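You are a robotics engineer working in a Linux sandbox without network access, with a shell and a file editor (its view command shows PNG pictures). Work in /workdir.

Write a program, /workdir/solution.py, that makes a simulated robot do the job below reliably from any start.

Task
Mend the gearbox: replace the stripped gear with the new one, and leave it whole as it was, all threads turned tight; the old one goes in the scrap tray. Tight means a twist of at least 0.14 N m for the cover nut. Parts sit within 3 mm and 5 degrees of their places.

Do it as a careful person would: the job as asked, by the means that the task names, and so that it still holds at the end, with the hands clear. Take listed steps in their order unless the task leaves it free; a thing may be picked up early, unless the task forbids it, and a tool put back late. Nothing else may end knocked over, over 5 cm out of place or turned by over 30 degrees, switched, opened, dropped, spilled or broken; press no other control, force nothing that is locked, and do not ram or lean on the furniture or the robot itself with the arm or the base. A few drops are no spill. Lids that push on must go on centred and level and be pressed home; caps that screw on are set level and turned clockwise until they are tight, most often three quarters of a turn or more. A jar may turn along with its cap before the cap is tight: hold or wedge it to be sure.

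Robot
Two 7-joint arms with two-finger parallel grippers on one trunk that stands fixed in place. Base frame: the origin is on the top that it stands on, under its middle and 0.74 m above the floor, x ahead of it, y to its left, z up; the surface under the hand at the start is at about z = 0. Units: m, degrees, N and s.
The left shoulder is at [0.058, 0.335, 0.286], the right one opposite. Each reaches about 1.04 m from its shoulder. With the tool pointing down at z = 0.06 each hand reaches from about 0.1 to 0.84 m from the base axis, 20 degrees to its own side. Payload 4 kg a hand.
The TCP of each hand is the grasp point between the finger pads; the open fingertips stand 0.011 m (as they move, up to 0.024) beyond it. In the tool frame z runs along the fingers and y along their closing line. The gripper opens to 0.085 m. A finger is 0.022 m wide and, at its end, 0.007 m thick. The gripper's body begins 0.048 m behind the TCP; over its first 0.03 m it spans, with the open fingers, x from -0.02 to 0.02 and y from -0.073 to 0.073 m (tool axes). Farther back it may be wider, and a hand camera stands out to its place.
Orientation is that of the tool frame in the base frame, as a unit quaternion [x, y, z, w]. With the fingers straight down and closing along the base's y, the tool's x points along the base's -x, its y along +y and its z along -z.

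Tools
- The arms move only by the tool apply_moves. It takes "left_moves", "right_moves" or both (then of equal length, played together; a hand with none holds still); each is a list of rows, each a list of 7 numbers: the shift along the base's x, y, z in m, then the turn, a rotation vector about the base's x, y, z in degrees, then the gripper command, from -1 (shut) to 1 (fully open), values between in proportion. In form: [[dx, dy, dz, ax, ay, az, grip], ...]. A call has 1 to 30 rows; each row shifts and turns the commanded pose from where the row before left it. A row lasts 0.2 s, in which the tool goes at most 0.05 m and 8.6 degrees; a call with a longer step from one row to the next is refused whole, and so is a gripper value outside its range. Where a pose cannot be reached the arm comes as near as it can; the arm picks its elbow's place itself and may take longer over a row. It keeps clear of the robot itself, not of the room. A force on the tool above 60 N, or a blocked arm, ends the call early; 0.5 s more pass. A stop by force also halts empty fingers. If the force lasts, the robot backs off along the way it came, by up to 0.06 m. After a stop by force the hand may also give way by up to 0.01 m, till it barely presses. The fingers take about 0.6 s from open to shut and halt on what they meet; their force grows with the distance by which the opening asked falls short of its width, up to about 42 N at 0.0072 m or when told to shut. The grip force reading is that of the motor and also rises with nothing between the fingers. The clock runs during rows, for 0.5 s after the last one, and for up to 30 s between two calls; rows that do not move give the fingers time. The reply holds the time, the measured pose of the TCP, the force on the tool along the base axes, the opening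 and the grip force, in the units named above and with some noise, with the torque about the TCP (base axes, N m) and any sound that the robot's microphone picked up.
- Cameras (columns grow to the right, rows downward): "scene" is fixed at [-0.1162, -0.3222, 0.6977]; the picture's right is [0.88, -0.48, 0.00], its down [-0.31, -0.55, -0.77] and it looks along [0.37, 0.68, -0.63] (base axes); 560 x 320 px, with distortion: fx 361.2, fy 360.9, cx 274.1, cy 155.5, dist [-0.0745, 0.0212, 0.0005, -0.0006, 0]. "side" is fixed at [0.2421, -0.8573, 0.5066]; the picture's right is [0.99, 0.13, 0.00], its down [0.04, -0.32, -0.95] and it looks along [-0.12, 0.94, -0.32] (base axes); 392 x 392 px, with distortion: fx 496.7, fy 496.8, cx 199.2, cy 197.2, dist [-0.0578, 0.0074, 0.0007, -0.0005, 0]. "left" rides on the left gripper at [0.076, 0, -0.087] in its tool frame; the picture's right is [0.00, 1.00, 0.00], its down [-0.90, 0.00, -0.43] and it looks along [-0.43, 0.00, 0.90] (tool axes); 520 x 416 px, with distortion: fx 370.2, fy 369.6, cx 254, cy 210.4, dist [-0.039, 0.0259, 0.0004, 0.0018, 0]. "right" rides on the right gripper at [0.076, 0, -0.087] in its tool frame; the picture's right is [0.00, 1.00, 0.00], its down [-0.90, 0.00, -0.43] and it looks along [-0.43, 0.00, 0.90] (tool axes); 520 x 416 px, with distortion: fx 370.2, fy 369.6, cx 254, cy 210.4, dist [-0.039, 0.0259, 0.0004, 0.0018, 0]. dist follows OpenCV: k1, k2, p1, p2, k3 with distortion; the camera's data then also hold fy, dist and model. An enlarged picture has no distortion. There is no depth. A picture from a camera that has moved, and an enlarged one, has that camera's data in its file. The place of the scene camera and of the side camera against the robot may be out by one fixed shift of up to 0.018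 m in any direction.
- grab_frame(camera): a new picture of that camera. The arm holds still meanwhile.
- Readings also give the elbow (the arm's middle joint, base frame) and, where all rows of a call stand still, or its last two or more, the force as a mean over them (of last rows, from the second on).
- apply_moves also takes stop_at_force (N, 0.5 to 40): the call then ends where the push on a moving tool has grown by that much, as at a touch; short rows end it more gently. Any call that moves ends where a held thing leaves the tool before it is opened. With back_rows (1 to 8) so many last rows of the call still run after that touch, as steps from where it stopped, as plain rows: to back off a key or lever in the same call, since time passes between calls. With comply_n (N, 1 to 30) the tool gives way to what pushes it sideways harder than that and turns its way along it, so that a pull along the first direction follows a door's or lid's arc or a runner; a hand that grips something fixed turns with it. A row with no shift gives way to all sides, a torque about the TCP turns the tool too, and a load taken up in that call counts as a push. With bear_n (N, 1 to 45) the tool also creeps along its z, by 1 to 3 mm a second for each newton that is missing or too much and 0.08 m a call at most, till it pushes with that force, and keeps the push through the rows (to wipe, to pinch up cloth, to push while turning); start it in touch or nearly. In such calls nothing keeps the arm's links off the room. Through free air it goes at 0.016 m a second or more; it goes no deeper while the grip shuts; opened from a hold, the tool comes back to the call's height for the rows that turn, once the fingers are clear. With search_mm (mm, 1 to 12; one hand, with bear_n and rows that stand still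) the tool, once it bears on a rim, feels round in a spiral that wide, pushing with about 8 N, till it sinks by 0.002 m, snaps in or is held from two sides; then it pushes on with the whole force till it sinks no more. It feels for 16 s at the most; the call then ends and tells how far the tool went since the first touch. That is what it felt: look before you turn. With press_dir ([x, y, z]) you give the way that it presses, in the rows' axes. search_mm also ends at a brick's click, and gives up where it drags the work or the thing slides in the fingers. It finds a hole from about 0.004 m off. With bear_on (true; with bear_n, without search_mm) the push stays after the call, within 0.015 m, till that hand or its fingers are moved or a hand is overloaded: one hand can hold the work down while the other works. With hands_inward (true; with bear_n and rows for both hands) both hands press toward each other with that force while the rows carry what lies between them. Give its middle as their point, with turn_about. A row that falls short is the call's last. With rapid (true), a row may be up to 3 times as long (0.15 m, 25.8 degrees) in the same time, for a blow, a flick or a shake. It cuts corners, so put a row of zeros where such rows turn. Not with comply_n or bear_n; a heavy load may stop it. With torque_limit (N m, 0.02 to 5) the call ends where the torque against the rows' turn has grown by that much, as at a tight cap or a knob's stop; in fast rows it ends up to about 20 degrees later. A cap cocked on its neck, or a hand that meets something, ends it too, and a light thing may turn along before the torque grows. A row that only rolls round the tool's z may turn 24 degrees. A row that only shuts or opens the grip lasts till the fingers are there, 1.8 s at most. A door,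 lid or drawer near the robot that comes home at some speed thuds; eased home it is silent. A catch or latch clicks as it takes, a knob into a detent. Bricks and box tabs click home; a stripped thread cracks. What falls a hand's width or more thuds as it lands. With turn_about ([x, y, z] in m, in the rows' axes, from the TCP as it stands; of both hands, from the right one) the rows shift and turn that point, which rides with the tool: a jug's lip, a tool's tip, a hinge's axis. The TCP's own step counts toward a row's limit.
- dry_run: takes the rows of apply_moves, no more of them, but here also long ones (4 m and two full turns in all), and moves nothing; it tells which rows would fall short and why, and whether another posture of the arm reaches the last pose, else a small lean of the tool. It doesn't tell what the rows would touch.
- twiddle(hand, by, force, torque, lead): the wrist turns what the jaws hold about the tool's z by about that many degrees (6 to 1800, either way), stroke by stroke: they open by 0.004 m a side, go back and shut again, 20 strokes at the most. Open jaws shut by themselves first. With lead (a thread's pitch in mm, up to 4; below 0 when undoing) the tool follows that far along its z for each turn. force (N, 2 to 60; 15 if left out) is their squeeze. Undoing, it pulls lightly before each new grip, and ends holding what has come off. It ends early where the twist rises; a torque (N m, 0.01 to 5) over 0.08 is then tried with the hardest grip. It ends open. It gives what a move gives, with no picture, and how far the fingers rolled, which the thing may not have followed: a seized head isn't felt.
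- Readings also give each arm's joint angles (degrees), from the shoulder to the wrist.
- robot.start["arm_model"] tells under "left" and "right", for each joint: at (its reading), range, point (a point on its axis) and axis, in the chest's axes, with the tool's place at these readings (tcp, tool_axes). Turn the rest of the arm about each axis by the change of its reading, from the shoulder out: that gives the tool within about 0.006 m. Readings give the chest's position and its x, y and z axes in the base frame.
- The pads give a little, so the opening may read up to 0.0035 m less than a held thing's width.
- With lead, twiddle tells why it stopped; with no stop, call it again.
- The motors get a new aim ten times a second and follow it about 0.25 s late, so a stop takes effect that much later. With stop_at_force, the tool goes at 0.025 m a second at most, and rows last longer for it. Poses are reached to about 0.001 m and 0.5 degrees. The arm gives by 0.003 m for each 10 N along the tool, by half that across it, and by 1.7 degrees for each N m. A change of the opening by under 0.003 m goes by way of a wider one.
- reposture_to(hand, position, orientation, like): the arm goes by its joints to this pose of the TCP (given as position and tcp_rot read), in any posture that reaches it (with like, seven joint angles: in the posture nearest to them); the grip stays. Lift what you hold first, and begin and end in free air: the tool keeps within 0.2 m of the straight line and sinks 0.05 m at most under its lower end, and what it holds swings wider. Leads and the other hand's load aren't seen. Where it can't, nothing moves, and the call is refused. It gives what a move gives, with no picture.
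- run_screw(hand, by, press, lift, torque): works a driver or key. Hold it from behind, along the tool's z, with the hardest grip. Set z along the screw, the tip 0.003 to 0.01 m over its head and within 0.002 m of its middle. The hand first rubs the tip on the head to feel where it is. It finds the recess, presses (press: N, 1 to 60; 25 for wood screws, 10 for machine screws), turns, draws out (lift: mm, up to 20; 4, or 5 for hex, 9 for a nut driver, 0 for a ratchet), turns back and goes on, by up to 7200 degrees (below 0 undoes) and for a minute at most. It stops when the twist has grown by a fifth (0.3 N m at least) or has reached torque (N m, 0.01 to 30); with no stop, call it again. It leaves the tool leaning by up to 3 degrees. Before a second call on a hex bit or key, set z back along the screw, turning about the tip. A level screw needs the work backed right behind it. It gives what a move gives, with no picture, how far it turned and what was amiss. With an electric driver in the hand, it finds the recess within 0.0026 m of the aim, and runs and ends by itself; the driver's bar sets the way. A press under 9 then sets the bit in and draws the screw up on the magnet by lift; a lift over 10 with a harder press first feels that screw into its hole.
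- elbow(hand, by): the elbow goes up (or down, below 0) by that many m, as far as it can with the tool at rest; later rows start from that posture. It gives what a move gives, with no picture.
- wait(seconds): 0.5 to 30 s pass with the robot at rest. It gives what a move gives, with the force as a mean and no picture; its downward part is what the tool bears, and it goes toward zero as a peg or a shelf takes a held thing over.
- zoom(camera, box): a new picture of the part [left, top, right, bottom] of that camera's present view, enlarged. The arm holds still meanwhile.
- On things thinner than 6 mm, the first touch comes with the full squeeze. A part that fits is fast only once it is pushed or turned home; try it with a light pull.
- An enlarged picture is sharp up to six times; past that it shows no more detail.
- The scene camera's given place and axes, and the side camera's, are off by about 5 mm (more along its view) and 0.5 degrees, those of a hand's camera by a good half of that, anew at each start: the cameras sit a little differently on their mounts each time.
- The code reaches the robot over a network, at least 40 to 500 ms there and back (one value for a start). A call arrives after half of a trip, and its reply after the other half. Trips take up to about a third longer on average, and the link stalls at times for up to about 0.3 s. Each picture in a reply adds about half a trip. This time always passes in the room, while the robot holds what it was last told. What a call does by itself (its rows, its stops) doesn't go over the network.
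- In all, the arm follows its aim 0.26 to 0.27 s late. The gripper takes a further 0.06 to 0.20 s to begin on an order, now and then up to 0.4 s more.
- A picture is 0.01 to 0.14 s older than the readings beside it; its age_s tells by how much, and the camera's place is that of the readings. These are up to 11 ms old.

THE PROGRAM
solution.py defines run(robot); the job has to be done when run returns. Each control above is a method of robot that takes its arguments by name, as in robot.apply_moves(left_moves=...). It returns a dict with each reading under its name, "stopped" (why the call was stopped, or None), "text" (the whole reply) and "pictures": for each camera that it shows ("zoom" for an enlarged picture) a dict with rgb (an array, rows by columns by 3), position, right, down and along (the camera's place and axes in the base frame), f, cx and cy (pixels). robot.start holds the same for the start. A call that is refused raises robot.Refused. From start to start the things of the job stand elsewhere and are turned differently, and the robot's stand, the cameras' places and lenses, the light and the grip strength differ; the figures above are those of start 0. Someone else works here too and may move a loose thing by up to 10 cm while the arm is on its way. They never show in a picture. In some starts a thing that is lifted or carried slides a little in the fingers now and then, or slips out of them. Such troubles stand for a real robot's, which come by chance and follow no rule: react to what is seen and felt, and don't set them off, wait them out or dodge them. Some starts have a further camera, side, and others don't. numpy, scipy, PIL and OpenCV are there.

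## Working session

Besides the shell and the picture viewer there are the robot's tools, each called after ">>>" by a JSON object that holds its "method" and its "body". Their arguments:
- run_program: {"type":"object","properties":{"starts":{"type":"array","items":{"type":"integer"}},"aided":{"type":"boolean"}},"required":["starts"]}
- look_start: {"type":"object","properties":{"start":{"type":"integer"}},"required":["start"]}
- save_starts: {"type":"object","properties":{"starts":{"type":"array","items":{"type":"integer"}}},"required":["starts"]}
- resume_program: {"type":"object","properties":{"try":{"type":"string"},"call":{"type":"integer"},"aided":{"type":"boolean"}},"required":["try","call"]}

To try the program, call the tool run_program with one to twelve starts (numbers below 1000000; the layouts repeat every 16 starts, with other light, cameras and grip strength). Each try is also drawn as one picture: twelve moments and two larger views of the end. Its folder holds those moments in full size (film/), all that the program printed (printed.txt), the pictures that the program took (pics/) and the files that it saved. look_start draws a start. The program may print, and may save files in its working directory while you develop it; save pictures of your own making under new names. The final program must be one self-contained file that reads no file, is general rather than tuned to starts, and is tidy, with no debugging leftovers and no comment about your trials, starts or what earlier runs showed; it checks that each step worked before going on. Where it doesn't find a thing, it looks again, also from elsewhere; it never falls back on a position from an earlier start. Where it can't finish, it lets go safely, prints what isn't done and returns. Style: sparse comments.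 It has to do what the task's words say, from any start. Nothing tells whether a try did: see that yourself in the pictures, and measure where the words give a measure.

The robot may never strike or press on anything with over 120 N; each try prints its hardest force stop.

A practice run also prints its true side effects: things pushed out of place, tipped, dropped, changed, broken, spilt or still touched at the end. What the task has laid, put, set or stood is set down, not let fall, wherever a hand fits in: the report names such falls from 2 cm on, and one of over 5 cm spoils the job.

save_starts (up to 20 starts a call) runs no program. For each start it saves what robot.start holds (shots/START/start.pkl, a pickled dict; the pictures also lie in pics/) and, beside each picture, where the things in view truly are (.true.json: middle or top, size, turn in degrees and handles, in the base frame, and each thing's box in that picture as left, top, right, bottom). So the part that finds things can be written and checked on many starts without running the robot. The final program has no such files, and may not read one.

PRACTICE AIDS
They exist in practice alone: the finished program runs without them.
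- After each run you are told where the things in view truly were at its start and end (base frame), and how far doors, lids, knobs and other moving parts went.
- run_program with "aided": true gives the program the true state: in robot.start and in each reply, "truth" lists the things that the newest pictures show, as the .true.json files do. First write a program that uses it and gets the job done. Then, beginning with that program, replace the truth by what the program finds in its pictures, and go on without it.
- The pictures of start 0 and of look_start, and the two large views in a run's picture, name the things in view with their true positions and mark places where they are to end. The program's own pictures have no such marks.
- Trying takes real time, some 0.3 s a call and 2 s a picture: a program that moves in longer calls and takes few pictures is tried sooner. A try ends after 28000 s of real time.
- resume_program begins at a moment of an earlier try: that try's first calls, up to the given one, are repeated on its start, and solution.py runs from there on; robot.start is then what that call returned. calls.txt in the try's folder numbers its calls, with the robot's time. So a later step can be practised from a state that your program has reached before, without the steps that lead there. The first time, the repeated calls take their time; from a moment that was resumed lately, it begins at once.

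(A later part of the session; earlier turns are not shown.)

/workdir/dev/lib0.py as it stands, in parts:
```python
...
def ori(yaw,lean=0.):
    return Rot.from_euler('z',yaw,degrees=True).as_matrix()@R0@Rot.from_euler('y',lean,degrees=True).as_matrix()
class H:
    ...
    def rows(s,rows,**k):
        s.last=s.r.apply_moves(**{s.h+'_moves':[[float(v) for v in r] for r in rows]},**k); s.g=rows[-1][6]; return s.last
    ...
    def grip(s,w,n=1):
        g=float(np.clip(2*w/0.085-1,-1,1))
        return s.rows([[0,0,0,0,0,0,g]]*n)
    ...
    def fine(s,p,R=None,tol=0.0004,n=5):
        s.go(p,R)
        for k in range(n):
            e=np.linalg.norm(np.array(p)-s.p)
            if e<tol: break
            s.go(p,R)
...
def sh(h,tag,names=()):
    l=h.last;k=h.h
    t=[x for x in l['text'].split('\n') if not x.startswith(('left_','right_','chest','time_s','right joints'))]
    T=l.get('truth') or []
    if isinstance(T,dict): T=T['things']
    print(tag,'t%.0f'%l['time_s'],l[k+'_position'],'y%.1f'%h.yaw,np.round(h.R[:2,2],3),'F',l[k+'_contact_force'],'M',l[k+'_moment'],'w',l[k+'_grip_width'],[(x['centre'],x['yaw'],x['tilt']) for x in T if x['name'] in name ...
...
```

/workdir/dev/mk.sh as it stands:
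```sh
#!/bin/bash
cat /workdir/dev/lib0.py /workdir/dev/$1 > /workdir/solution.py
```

```bash
cd /workdir/runs/017_start13; head -12 printed.txt | sed 's/0\.16, 0\.228, //'
```

```text
b t308 [0.1604, 0.2263, 0.1079] y-129.9 [-0.001  0.002] F [0.4, -0.1, -0.5] M [0.0, 0.02, -0.01] w 0.0263 [([0.158, 0.19, 0.058], -94.0, 0), ([0.07], -25.0, 0)] 
t t322 [0.1603, 0.2272, 0.0888] y110.2 [-0.002  0.001] F [-2.1, -3.5, 0.9] M [0.07, -0.07, 0.03] w 0.0202 [([0.158, 0.19, 0.058], -94.0, 0), ([0.07], -145.0, 0)] 
t t336 [0.1601, 0.2272, 0.0891] y109.7 [ 0. -0.] F [4.3, -2.1, 0.6] M [-0.01, -0.13, 0.02] w 0.0202 [([0.158, 0.19, 0.058], -94.0, 0), ([0.069], 95.0, 0)] 
t t350 [0.16, 0.2274, 0.0883] y110.0 [ 0.002 -0.004] F [-1.0, -2.6, -0.2] M [0.0, -0.01, 0.04] w 0.0198 [([0.158, 0.19, 0.058], -94.0, 0), ([0.069], -26.0, 0)] 
t t366 [0.16, 0.2275, 0.0887] y165.6 [-0.003 -0.006] F [0.7, -0.7, 0.0] M [0.02, -0.05, -0.1] w 0.02 [([0.158, 0.19, 0.058], -94.0, 0), ([0.069], -90.0, 0)] stopped in row 17 (right hand): the torque grew by the amount asked; the commanded pose is now the measured one
  inc t367 [0.16, 0.2275, 0.0887] y163.9 [-0.003 -0.006] F [0.2, -0.8, 0.7] M [0.01, -0.03, 0.12] w 0.02 [([0.069], -92.0, 0)] 
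  inc t369 [0.16, 0.2275, 0.0887] y161.9 [-0.003 -0.004] F [0.3, 0.7, -0.6] M [0.04, 0.05, 0.08] w 0.02 [([0.069], -94.0, 0)] 
  inc t370 [0.16, 0.2275, 0.0887] y159.9 [-0.003 -0.004] F [0.4, 0.3, 0.3] M [0.0, 0.02, 0.02] w 0.02 [([0.069], -95.0, 0)] 
  inc t372 [0.1599, 0.2275, 0.0887] y157.9 [-0.002 -0.002] F [1.2, -1.8, 0.5] M [0.02, 0.0, 0.08] w 0.02 [([0.069], -96.0, 0)] 
  inc t373 [0.1598, 0.2276, 0.0887] y156.1 [-0.001 -0.004] F [-0.1, 0.1, 0.2] M [0.02, -0.02, 0.11] w 0.02 [([0.069], -97.0, 0)] 
  inc t375 [0.1599, 0.2276, 0.0886] y154.1 [-0.003 -0.003] F [-1.1, -2.9, 1.0] M [0.04, 0.06, 0.1] w 0.02 [([0.069], -98.0, 0)] 
  inc t376 [0.1601, 0.2275, 0.0886] y152.1 [-0.005 -0.005] F [-0.5, -3.1, 0.6] M [0.02, 0.06, 0.08] w 0.02 [([0.069], -98.0, 0)] 
```

```bash
cd /workdir; grep -n ' 36[4-7]\.' runs/017_start13/calls.txt; cat > dev/e13.py <<'E'
def G(w): return 2*w/0.085-1
def run(robot):
    h=H(robot); N=['cover nut']; h.g=G(0.026)
    Z=lambda g:[0,0,0,0,0,0,g]
    h.grip(0.026); sh(h,'b',N)
    h.fine([0.16,0.228,0.088],ori(-170),tol=0.0006)
    for k in range(5):
        h.last=robot.twiddle(hand='right',by=180,force=30,lead=1.0,torque=0.16); sh(h,'tw',N)
        if h.last['stopped']: break
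    for tq in (0.2,0.3):
        h.fine([0.16,0.228,0.088],ori(-170),tol=0.0006)
        h.last=robot.twiddle(hand='right',by=60,force=30,lead=1.0,torque=tq); sh(h,'tw %.1f'%tq,N)
    for sp in (2,8,20):
        h.grip(0.026); h.fine([0.16,0.228,0.088],ori(-140),tol=0.0006); h.rows([Z(-1)]); print(h.last['right_grasp_force'])
        for k in range(3):
            h.rows([[0,0,0,0,0,-sp,-1]]*(2 if sp>10 else 4)); sh(h,'  sp%d'%sp,N)
    h.grip(0.026); h.fine([0.16,0.228,0.088],ori(-200),tol=0.0006); h.rows([Z(-1)])
    for k in range(8):
        h.rows([[0,0,0,0,0,2,-1]]*3); sh(h,'  undo',N)
E
dev/mk.sh e13.py
```

```text
196:196 365.8 s apply_moves
197:197 367.3 s apply_moves
```

>>> {"method": "resume_program", "body": {"try": "016_start13", "call": 165, "aided": true}}

```text
start 13: the program ran to its end; ended at 447 s after 54 calls; force stops 0; side effects: sg nut is still touched; picture: runs/018_start13/film.png
truly, at the start (base frame, m): new gear middle [0.245, 0.164, 0.024], turned -144.0 degrees; clutch spindle middle [0.16, 0.173, 0.057], turned -90.0 degrees; gear cover middle [0.16, 0.19, 0.058], turned -90.0 degrees; cover nut middle [0.16, 0.228, 0.069], turned -90.0 degrees; stripped gear middle [0.16, 0.197, 0.046], turned -90.0 degrees; scrap tray top [0.169, 0.017, 0.004], turned -91.0 degrees; gearbox leaflet middle [0.384, 0.19, 0.133], turned -90.0 degrees; scrap tray middle [0.169, 0.017, 0.013], turned -91.0 degrees; former cheek middle [0.213, -0.192, 0.02], turned -88.0 degrees; gear block middle [0.17, 0.335, 0.009], turned -90.0 degrees; coil former leaflet middle [0.384, -0.36, 0.133], turned -90.0 degrees; former cheek middle [0.125, -0.192, 0.02], turned -90.0 degrees; cheek rest middle [0.125, -0.192, 0.009], turned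 -90.0 degrees
truly, at the end (base frame, m): new gear middle [0.245, 0.164, 0.024], turned -144.0 degrees; clutch spindle middle [0.16, 0.173, 0.057], turned -90.0 degrees; gear cover middle [0.16, 0.191, 0.058], turned -90.0 degrees; cover nut middle [0.16, 0.228, 0.069], turned -95.0 degrees; stripped gear middle [0.16, 0.197, 0.046], turned -88.0 degrees; scrap tray top [0.169, 0.017, 0.004], turned -91.0 degrees; gear block middle [0.17, 0.335, 0.009], turned -90.0 degrees; gearbox leaflet middle [0.384, 0.19, 0.133], turned -90.0 degrees; scrap tray middle [0.169, 0.017, 0.013], turned -91.0 degrees; former cheek middle [0.125, -0.192, 0.02], turned -90.0 degrees; former cheek middle [0.213, -0.192, 0.02], turned -88.0 degrees; cheek rest middle [0.125, -0.192, 0.009], turned -90.0 degrees; former cheek middle [0.037, -0.192, 0.02], turned -92.0 degrees
1
40.0
  sp2 t398 [0.1597, 0.227, 0.0878] y-147.5 [-0.002  0.008] F [0.1, 0.9, 0.7] M [-0.16, -0.12, 0.19] w 0.02 [([0.16, 0.228, 0.069], -104.0, 0)] 
  sp2 t400 [0.1595, 0.2271, 0.0876] y-155.9 [-0.003  0.003] F [-0.3, -0.1, -1.5] M [0.12, 0.02, 0.1] w 0.02 [([0.16, 0.228, 0.069], -104.0, 0)] 
  sp2 t402 [0.1595, 0.2272, 0.0876] y-163.7 [-0.006  0.001] F [-3.0, -1.3, -1.5] M [-0.03, 0.06, 0.14] w 0.02 [([0.16, 0.228, 0.069], -104.0, 0)] 
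40.0
  sp8 t413 [0.1602, 0.2276, 0.0868] y-171.7 [-0.002 -0.   ] F [0.5, 0.4, -2.1] M [0.17, -0.04, 0.05] w 0.0202 [([0.16, 0.228, 0.069], -105.0, 0)] 
  sp8 t415 [0.1614, 0.227, 0.0867] y156.1 [-0.002 -0.002] F [1.8, -1.1, 0.0] M [0.02, 0.02, 0.21] w 0.0202 [([0.16, 0.228, 0.069], -105.0, 0)] 
  sp8 t416 [0.159, 0.2283, 0.0867] y124.5 [-0.003  0.006] F [-0.9, 1.3, 0.2] M [0.09, 0.07, 0.1] w 0.0196 [([0.16, 0.228, 0.069], -106.0, 0)] 
40.1
  sp20 t425 [0.1593, 0.2277, 0.0883] y-179.9 [0.004 0.   ] F [-0.4, -0.3, 0.3] M [0.08, 0.01, 0.16] w 0.0201 [([0.16, 0.228, 0.069], -106.0, 0)] 
  sp20 t427 [0.1605, 0.2273, 0.0886] y140.2 [-0.001 -0.002] F [0.7, -0.1, -0.2] M [-0.03, 0.07, 0.04] w 0.0201 [([0.16, 0.228, 0.069], -106.0, 0)] 
  sp20 t428 [0.1596, 0.2284, 0.0887] y100.5 [ 0.002 -0.007] F [-2.5, -1.6, 0.1] M [-0.02, -0.02, 0.2] w 0.0201 [([0.16, 0.228, 0.069], -106.0, 0)] 
  undo t437 [0.1592, 0.2277, 0.0878] y165.2 [-0.004  0.001] F [-1.3, -2.3, 1.2] M [-0.08, 0.09, -0.18] w 0.02 [([0.16, 0.228, 0.069], -106.0, 0)] 
  undo t439 [0.1596, 0.2276, 0.0876] y171.5 [-0.004  0.002] F [-1.9, -3.2, -0.7] M [0.02, 0.01, -0.15] w 0.02 [([0.16, 0.228, 0.069], -106.0, 0)] 
  undo t440 [0.1598, 0.2275, 0.0872] y177.4 [-0.002  0.   ] F [-1.4, -2.9, -0.6] M [-0.01, -0.04, -0.21] w 0.02 [([0.16, 0.228, 0.069], -105.0, 0)] 
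  undo t441 [0.1602, 0.2275, 0.087] y-176.7 [-0.006  0.002] F [-1.3, -3.8, 0.0] M [-0.16, 0.08, -0.17] w 0.02 [([0.16, 0.228, 0.069], -105.0, 0)] 
  undo t443 [0.1606, 0.2274, 0.0869] y-170.5 [-0.008  0.001] F [-1.6, -2.3, 1.1] M [-0.14, -0.02, -0.13] w 0.02 [([0.16, 0.228, 0.069], -105.0, 0)] 
  undo t444 [0.1611, 0.2277, 0.0869] y-164.9 [0. 0.] F [-0.5, -4.4, 0.2] M [-0.04, 0.03, -0.27] w 0.02 [([0.16, 0.228, 0.069], -104.0, 0)] 
  undo t446 [0.161, 0.2278, 0.0869] y-158.8 [-0.004 -0.001] F [1.2, -2.9, 0.4] M [-0.17, 0.04, -0.17] w 0.02 [([0.16, 0.228, 0.069], -100.0, 0)] 
  undo t447 [0.1609, 0.2278, 0.0869] y-152.5 [-0.     0.002] F [1.4, -1.7, 0.6] M [-0.02, -0.08, -0.1] w 0.02 [([0.16, 0.228, 0.069], -95.0, 0)]
```

```bash
cd /workdir/runs/018_start13; head -12 printed.txt | sed 's/0\.16, 0\.228, //'
```

```text
b t305 [0.1602, 0.2286, 0.12] y91.8 [-0.007 -0.004] F [0.4, -0.1, -0.5] M [-0.02, 0.02, -0.01] w 0.0265 [([0.07], -25.0, 0)] 
tw t329 [0.1598, 0.2276, 0.0875] y-170.2 [0.001 0.006] F [-0.2, 0.2, 1.1] M [-0.02, 0.02, -0.03] w 0.0295 [([0.07], 155.0, 0)] fingers rolled: 180.0 | strokes: 3
tw t348 [0.1597, 0.2273, 0.0876] y-170.2 [0.001 0.008] F [0.8, 0.0, -0.2] M [0.0, 0.02, 0.01] w 0.0295 [([0.069], -25.0, 0)] fingers rolled: 180.0 | strokes: 3
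tw t362 [0.16, 0.2277, 0.0888] y103.9 [-0.     0.016] F [-0.6, -0.4, 0.5] M [-0.01, 0.02, 0.0] w 0.031 [([0.069], -96.0, 0)] fingers rolled: 72.0 | strokes: 3 | stopped: the twist at the wrist rose to the torque asked for
tw 0.2 t379 [0.1601, 0.2274, 0.088] y-176.9 [-0.     0.004] F [0.2, -0.2, -0.1] M [-0.02, 0.01, -0.02] w 0.0298 [([0.069], -102.0, 0)] fingers rolled: 2.0 | strokes: 2 | stopped: the twist at the wrist rose to the torque asked for
tw 0.3 t388 [0.16, 0.2276, 0.0879] y130.1 [-0.004  0.002] F [0.7, 0.2, 0.0] M [-0.01, 0.05, 0.0] w 0.0294 [([0.069], -103.0, 0)] fingers rolled: 60.0 | strokes: 1
40.0
  sp2 t398 [0.1597, 0.227, 0.0878] y-147.5 [-0.002  0.008] F [0.1, 0.9, 0.7] M [-0.16, -0.12, 0.19] w 0.02 [([0.069], -104.0, 0)] 
  sp2 t400 [0.1595, 0.2271, 0.0876] y-155.9 [-0.003  0.003] F [-0.3, -0.1, -1.5] M [0.12, 0.02, 0.1] w 0.02 [([0.069], -104.0, 0)] 
  sp2 t402 [0.1595, 0.2272, 0.0876] y-163.7 [-0.006  0.001] F [-3.0, -1.3, -1.5] M [-0.03, 0.06, 0.14] w 0.02 [([0.069], -104.0, 0)] 
40.0
  sp8 t413 [0.1602, 0.2276, 0.0868] y-171.7 [-0.002 -0.   ] F [0.5, 0.4, -2.1] M [0.17, -0.04, 0.05] w 0.0202 [([0.069], -105.0, 0)] 
```

```bash
cd /workdir; cat > dev/motion0.py <<'E'
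import math
import cv2
import numpy as np
from scipy.spatial.transform import Rotation

DOWN = np.diag([-1.0, 1.0, -1.0])
UP = np.array([0.0, 0.0, 1.0])
HUB = np.array([0.19, 0.13])
CELL = 0.004
MAP_LOW = np.array([-0.2, -0.3])
MAP_SHAPE = (190, 230)

class Trouble(Exception):
    pass

def turn(vector):
    return Rotation.from_rotvec(vector, degrees=True).as_matrix()

def attitude(yaw, lean=0.0):
    return turn([0, 0, yaw]) @ DOWN @ turn([0, lean, 0])

def tip_reach(width):
    return float(np.interp(width, [0.0, 0.02, 0.03, 0.04, 0.054, 0.07, 0.085],
                           [0.0243, 0.0243, 0.0237, 0.0224, 0.0201, 0.0164, 0.0112]))

def box_points(x, y, z, step=0.008):
    axes = [np.linspace(a, b, max(2, int(abs(b - a) / step) + 2)) for a, b in (x, y, z)]
    return np.stack(np.meshgrid(*axes), -1).reshape(-1, 3)

def ring_points(radius, z, count=24):
    a = np.arange(count) * 2 * np.pi / count
    return np.stack([radius * np.cos(a), radius * np.sin(a), np.full(count, z)], 1)

def hand_points(width):
    tip, half = tip_reach(width), width / 2
    side = np.vstack([box_points((-0.011, 0.011), (half, half + 0.007), (tip - 0.006, tip), 0.005),
                      box_points((-0.011, 0.011), (half, half + 0.014), (tip - 0.035, tip - 0.009)),
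                      box_points((-0.02, 0.02), (half, half + 0.03), (tip - 0.055, tip - 0.042)),
                      box_points((-0.02, 0.02), (0.0, 0.064 + 0.1 * width), (-0.08, -0.05), 0.012)])
    return np.vstack([side, side * [1, -1, 1],
                      box_points((0.03, 0.1), (-0.025, 0.025), (-0.12, -0.08), 0.015),
                      box_points((0.03, 0.085), (-0.048, 0.048), (-0.17, -0.14), 0.02)]
                     + [ring_points(0.047, -z) for z in np.arange(0.08, 0.37, 0.03)])

class Terrain:
    def __init__(self):
        i, j = np.indices(MAP_SHAPE)
        self.xy = MAP_LOW + CELL * np.stack([i, j], -1)
        self.height = np.zeros(MAP_SHAPE, np.float32)
    def local(self, centre, yaw):
        return (self.xy - centre[:2]) @ turn([0, 0, yaw])[:2, :2]
    def add_box(self, centre, yaw, size, top):
        inside = (np.abs(self.local(centre, yaw)) <= np.array(size) / 2).all(-1)
        self.height[inside] = np.maximum(self.height[inside], top)
    def add_disc(self, centre, radius, top):
        inside = np.linalg.norm(self.xy - centre[:2], axis=-1) <= radius
        self.height[inside] = np.maximum(self.height[inside], top)
    def gap(self, points, margin):
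        n = 2 * int(round(margin / CELL)) + 1
        grown = cv2.dilate(self.height, cv2.getStructuringElement(cv2.MORPH_ELLIPSE, (n, n)))
        index = np.clip(np.rint((points[..., :2] - MAP_LOW) / CELL).astype(int), 0, np.array(MAP_SHAPE) - 1)
        return (points[..., 2] - grown[index[..., 0], index[..., 1]]).min(-1)

class Arm:
    def __init__(self, robot):
        self.robot, self.reply = robot, robot.start
        self.model = robot.start.get("arm_model")
        self.command = 1.0
        self._yaw = 0.0
        self.left_turn = robot.start["left_joint angles"][0]
    @property
    def p(self): return np.array(self.reply["right_position"], float)
    @property
    def R(self): return Rotation.from_quat(self.reply["right_tcp_rot"]).as_matrix()
    @property
    def yaw(self):
        y = self.R[:, 1]
        guess = self.reply["right_joint angles"][6] - 100.0
        return guess + (math.degrees(math.atan2(-y[0], y[1])) - guess + 180) % 360 - 180
    @property
    def lean(self): return -math.degrees(math.asin(self.R[2, 0])) * -1
    @property
    def width(self): return self.reply["right_grip_width"]
    def play(self, rows, **options):
        self.reply = self.robot.apply_moves(right_moves=[[float(v) for v in r] for r in rows], **options)
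        self.command = rows[-1][6]
        return self.reply["stopped"]
    def still(self, count=1): return [[0, 0, 0, 0, 0, 0, self.command]] * count
    def grip(self, width):
        self.command = float(np.clip(width / 0.0425 - 1, -1, 1))
        self.play(self.still())
    def rows_through(self, poses, step=0.035, angle=8.0, roll=22.0):
        rows, last, R = [], np.r_[self.p, self.yaw, self.lean], self.R
        for pose in poses:
            d = np.asarray(pose, float) - last
            pure = np.abs(d[:3]).max() < 1e-9 and abs(d[4]) < 1e-9 and rows
            n = max(1, math.ceil(max(np.linalg.norm(d[:3]) / step, np.hypot(d[3], d[4]) / (roll if pure else angle))))
            for k in range(1, n + 1):
                Q = attitude(*(last + d * k / n)[3:])
                rows.append([*(d[:3] / n), *Rotation.from_matrix(Q @ R.T).as_rotvec(degrees=True), self.command])
                R = Q
            last = last + d
        return rows
    def follow(self, poses, step=0.035, **options):
        rows = self.rows_through(poses, step)
        for k in range(0, len(rows), 30):
            if self.play(rows[k:k + 30], **options):
                return self.reply["stopped"]
    def reaches(self, poses):
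        rows = self.rows_through(poses, 1.0, 60.0, 90.0)
        self.last_dry = self.robot.dry_run(right_moves=[[float(v) for v in r] for r in rows])["text"]
        return "fall short" not in self.last_dry
    def settle(self, pose, tolerance=0.0006, tries=4):
        for _ in range(tries):
            if np.linalg.norm(self.p - pose[:3]) < tolerance and abs(self.yaw - pose[3]) < 1 and abs(self.lean - pose[4]) < 0.7:
                return
            self.follow([pose])
    def left_away(self, target):
        model = self.model["left"]
        base = np.array(model["point"][0])
        bearing = math.degrees(math.atan2(base[1] - target[1], base[0] - target[0])) % 360
        goal = -float(np.clip(bearing, 85, 170))
        n = math.ceil(abs(goal - self.left_turn) / 45)
        if abs(goal - self.left_turn) < 12: return
        for angle in np.linspace(self.left_turn, goal, n + 1)[1:]:
            joints = [float(angle), 15, 0, 80, 0, 85, -90]
            R, t = np.eye(3), np.array(self.reply["chest position"], float)
            for at, point, axis, value in zip(model["at"], model["point"], model["axis"], joints):
                Q = turn(np.array(axis) / np.linalg.norm(axis) * (value - at))
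                t, R = t + R @ (point - Q @ point), R @ Q
            quat = Rotation.from_matrix(R @ np.array(model["tool_axes"]).T).as_quat()
            self.reply = self.robot.reposture_to(hand="left", position=(R @ model["tcp"] + t).tolist(), orientation=quat.tolist(), like=joints)
        self.left_turn = goal
E
cat > dev/e14.py <<'E'
import pickle,time
def things(r):
    t=r.get('truth') or []
    return t['things'] if isinstance(t,dict) else t
def run(robot):
    a=Arm(robot); known={}; pics={}; t00=time.time()
    def upd(r=None):
        for x in things(r or a.reply):
            if 'centre' in x: known[x['name']]=x
    upd(robot.start)
    def pic(name,cam='right',box=None):
        r=robot.grab_frame(camera=cam) if box is None else robot.zoom(camera=cam,box=[int(b) for b in box]); upd(r)
        p=dict(r['pictures'][cam if box is None else 'zoom']); p.update(tcp=a.p,R=a.R,truth=dict(known),w=a.width); pics[name]=p
        pickle.dump(pics,open('pics.pkl','wb'))
    def zoom(name,P,half):
        v=(a.R.T@(np.array(P)-a.p)-[0.076,0,-0.087])@np.array([[0,1,0],[-0.903,0,-0.4296],[-0.4296,0,0.903]]).T
        u0=254+370*v[0]/v[2]; v0=210+370*v[1]/v[2]; h=370*half/v[2]
        pic(name,'right',[max(0,u0-h*1.25),max(0,v0-h),min(520,u0+h*1.25),min(416,v0+h)])
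    def log(tag):
        upd(); g=known.get('new gear'); c=np.array(g['centre'])
        print(tag,'t%.0f'%a.reply['time_s'],np.round(a.p,3),'%.0f %.0f'%(a.yaw,a.lean),'w',a.width,'gf',a.reply['right_grasp_force'],'gear',c,g['yaw'],g['tilt'],'in hand',np.round(1000*a.R.T@(c-a.p)),'tray',known.get('scrap tray',{}).get('centre'),a.reply['stopped'] or '',[x for x in a.reply['text'].split('\n') if 'sound' in x or 'hear' in x])
    a.left_away([0.16,0.23])
    a.follow([[0.25,0.05,max(0.31,a.p[2]),0,0],[0.21,0.08,0.28,0,0],[0.21,0.08,0.28,-180,0],[0.22,0.02,0.28,-180,8]]); pic('s0'); 
    a.follow([[0.22,0.24,0.28,-180,8]]); pic('s1')
    a.follow([[0.20,0.12,0.28,-255,8]]); pic('s2'); log('survey')
    b=np.array(known['gear cover']['centre'])
    for k,(yw,le,z) in enumerate(((-270,0,0.13),(-225,-15,0.13),(-180,0,0.13),(-180,20,0.15))):
        a.follow([[b[0]+0.005,b[1],z,yw,le]]); pic('b%d'%k); zoom('bz%d'%k,b,0.05)
    T=Terrain(); L=known['gearbox leaflet']
    loc=T.local(np.array(L['centre']),L['yaw']); T.height=np.where((abs(loc[...,0])<0.21)&(abs(loc[...,1])<0.0965),np.minimum(0.27,(loc[...,1]+0.0965)*2.0),0).astype(np.float32)
    T.add_box(b,-90,(0.14,0.07),0.025); T.add_box(b,-90,(0.1,0.06),0.088)
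    if 'scrap tray' in known: x=known['scrap tray']; T.add_box(np.array(x['centre']),x['yaw'],(0.1,0.085),0.026)
    a.grip(0.03); a.follow([[*HUB,0.17,-225,0]])
    for attempt in range(3):
        log('plan'); g=np.array(known['new gear']['centre']); 
        if known['new gear']['tilt']>10: break
        a.left_away(g) if np.hypot(g[0]-0.06,g[1]-0.33)<0.24 else None
        found=None; n=0
        for le in (0,-15,-25,15):
            for yw in (-270,-225,-180,-255,-240,-210,-195,-150,-120,-90):
                R=attitude(yw,le); p=np.array([g[0],g[1],0.042])-R[:,2]*(0.024-0.006)
                if T.gap(hand_points(0.03)@R.T+p,0.008)<0.004: continue
                route=[[*HUB,0.17,yw,0],[*HUB,0.17,yw,le],[p[0],p[1],0.15,yw,le],[*(p+[0,0,0.04]),yw,le]]; n+=1
                if a.reaches(route+[[*p,yw,le]]): found=route; break
            if found: break
        print('plan',yw,le,n,bool(found))
        if not found: break
        a.follow(found); zoom('g%d'%attempt,g,0.04); pic('gw%d'%attempt); log('above')
        if np.linalg.norm(np.array(known['new gear']['centre'])-g)>0.003:
            a.follow([[*a.p[:2],0.15,yw,le],[*HUB,0.17,yw,le]]); continue
        a.settle(np.r_[p+[0,0,0.02],yw,le],0.001); a.follow([[*p,yw,le]],0.01); a.settle(np.r_[p,yw,le]); log('at')
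        a.grip(0.0); log('grip'); zoom('h0',g+[0,0,0.005],0.03)
        a.follow([[*(p+[0,0,0.02]),yw,le]],0.01); log('lift')
        a.follow([[p[0],p[1],0.15,yw,le]]); log('up')
        for k in range(3):
            a.follow([[0.2,0.1,0.16,yw,le]]); log('c'); 
            if a.width<0.005: break
            zoom('h%d'%(k+1),a.p+a.R[:,2]*0.03,0.03)
            a.follow([[p[0],p[1],0.15,yw,le]]); log('c')
        if a.width>0.005:
            a.follow([[*(p+[0,0,0.015]),yw,le]]); a.follow([[*(p-[0,0,0.005]),yw,le]],0.002,stop_at_force=3); log('set'); a.grip(0.03); a.follow([[p[0],p[1],0.15,yw,le]]); log('rel')
        break
    a.follow([[*a.p[:2],0.2,a.yaw,a.lean],[0.21,0.15,0.28,-180,8]]); pic('e'); log('end'); print('real',time.time()-t00)
E
cat dev/motion0.py dev/e14.py > solution.py; python3 -c "
exec(open('dev/motion0.py').read())
R=attitude(-225,-15); print(R, math.degrees(math.asin(R[2,0])))"
```

```text
[[ 0.6830127  -0.70710678 -0.1830127 ]
 [-0.6830127  -0.70710678  0.1830127 ]
 [-0.25881905  0.         -0.96592583]] -14.999999999999998
```

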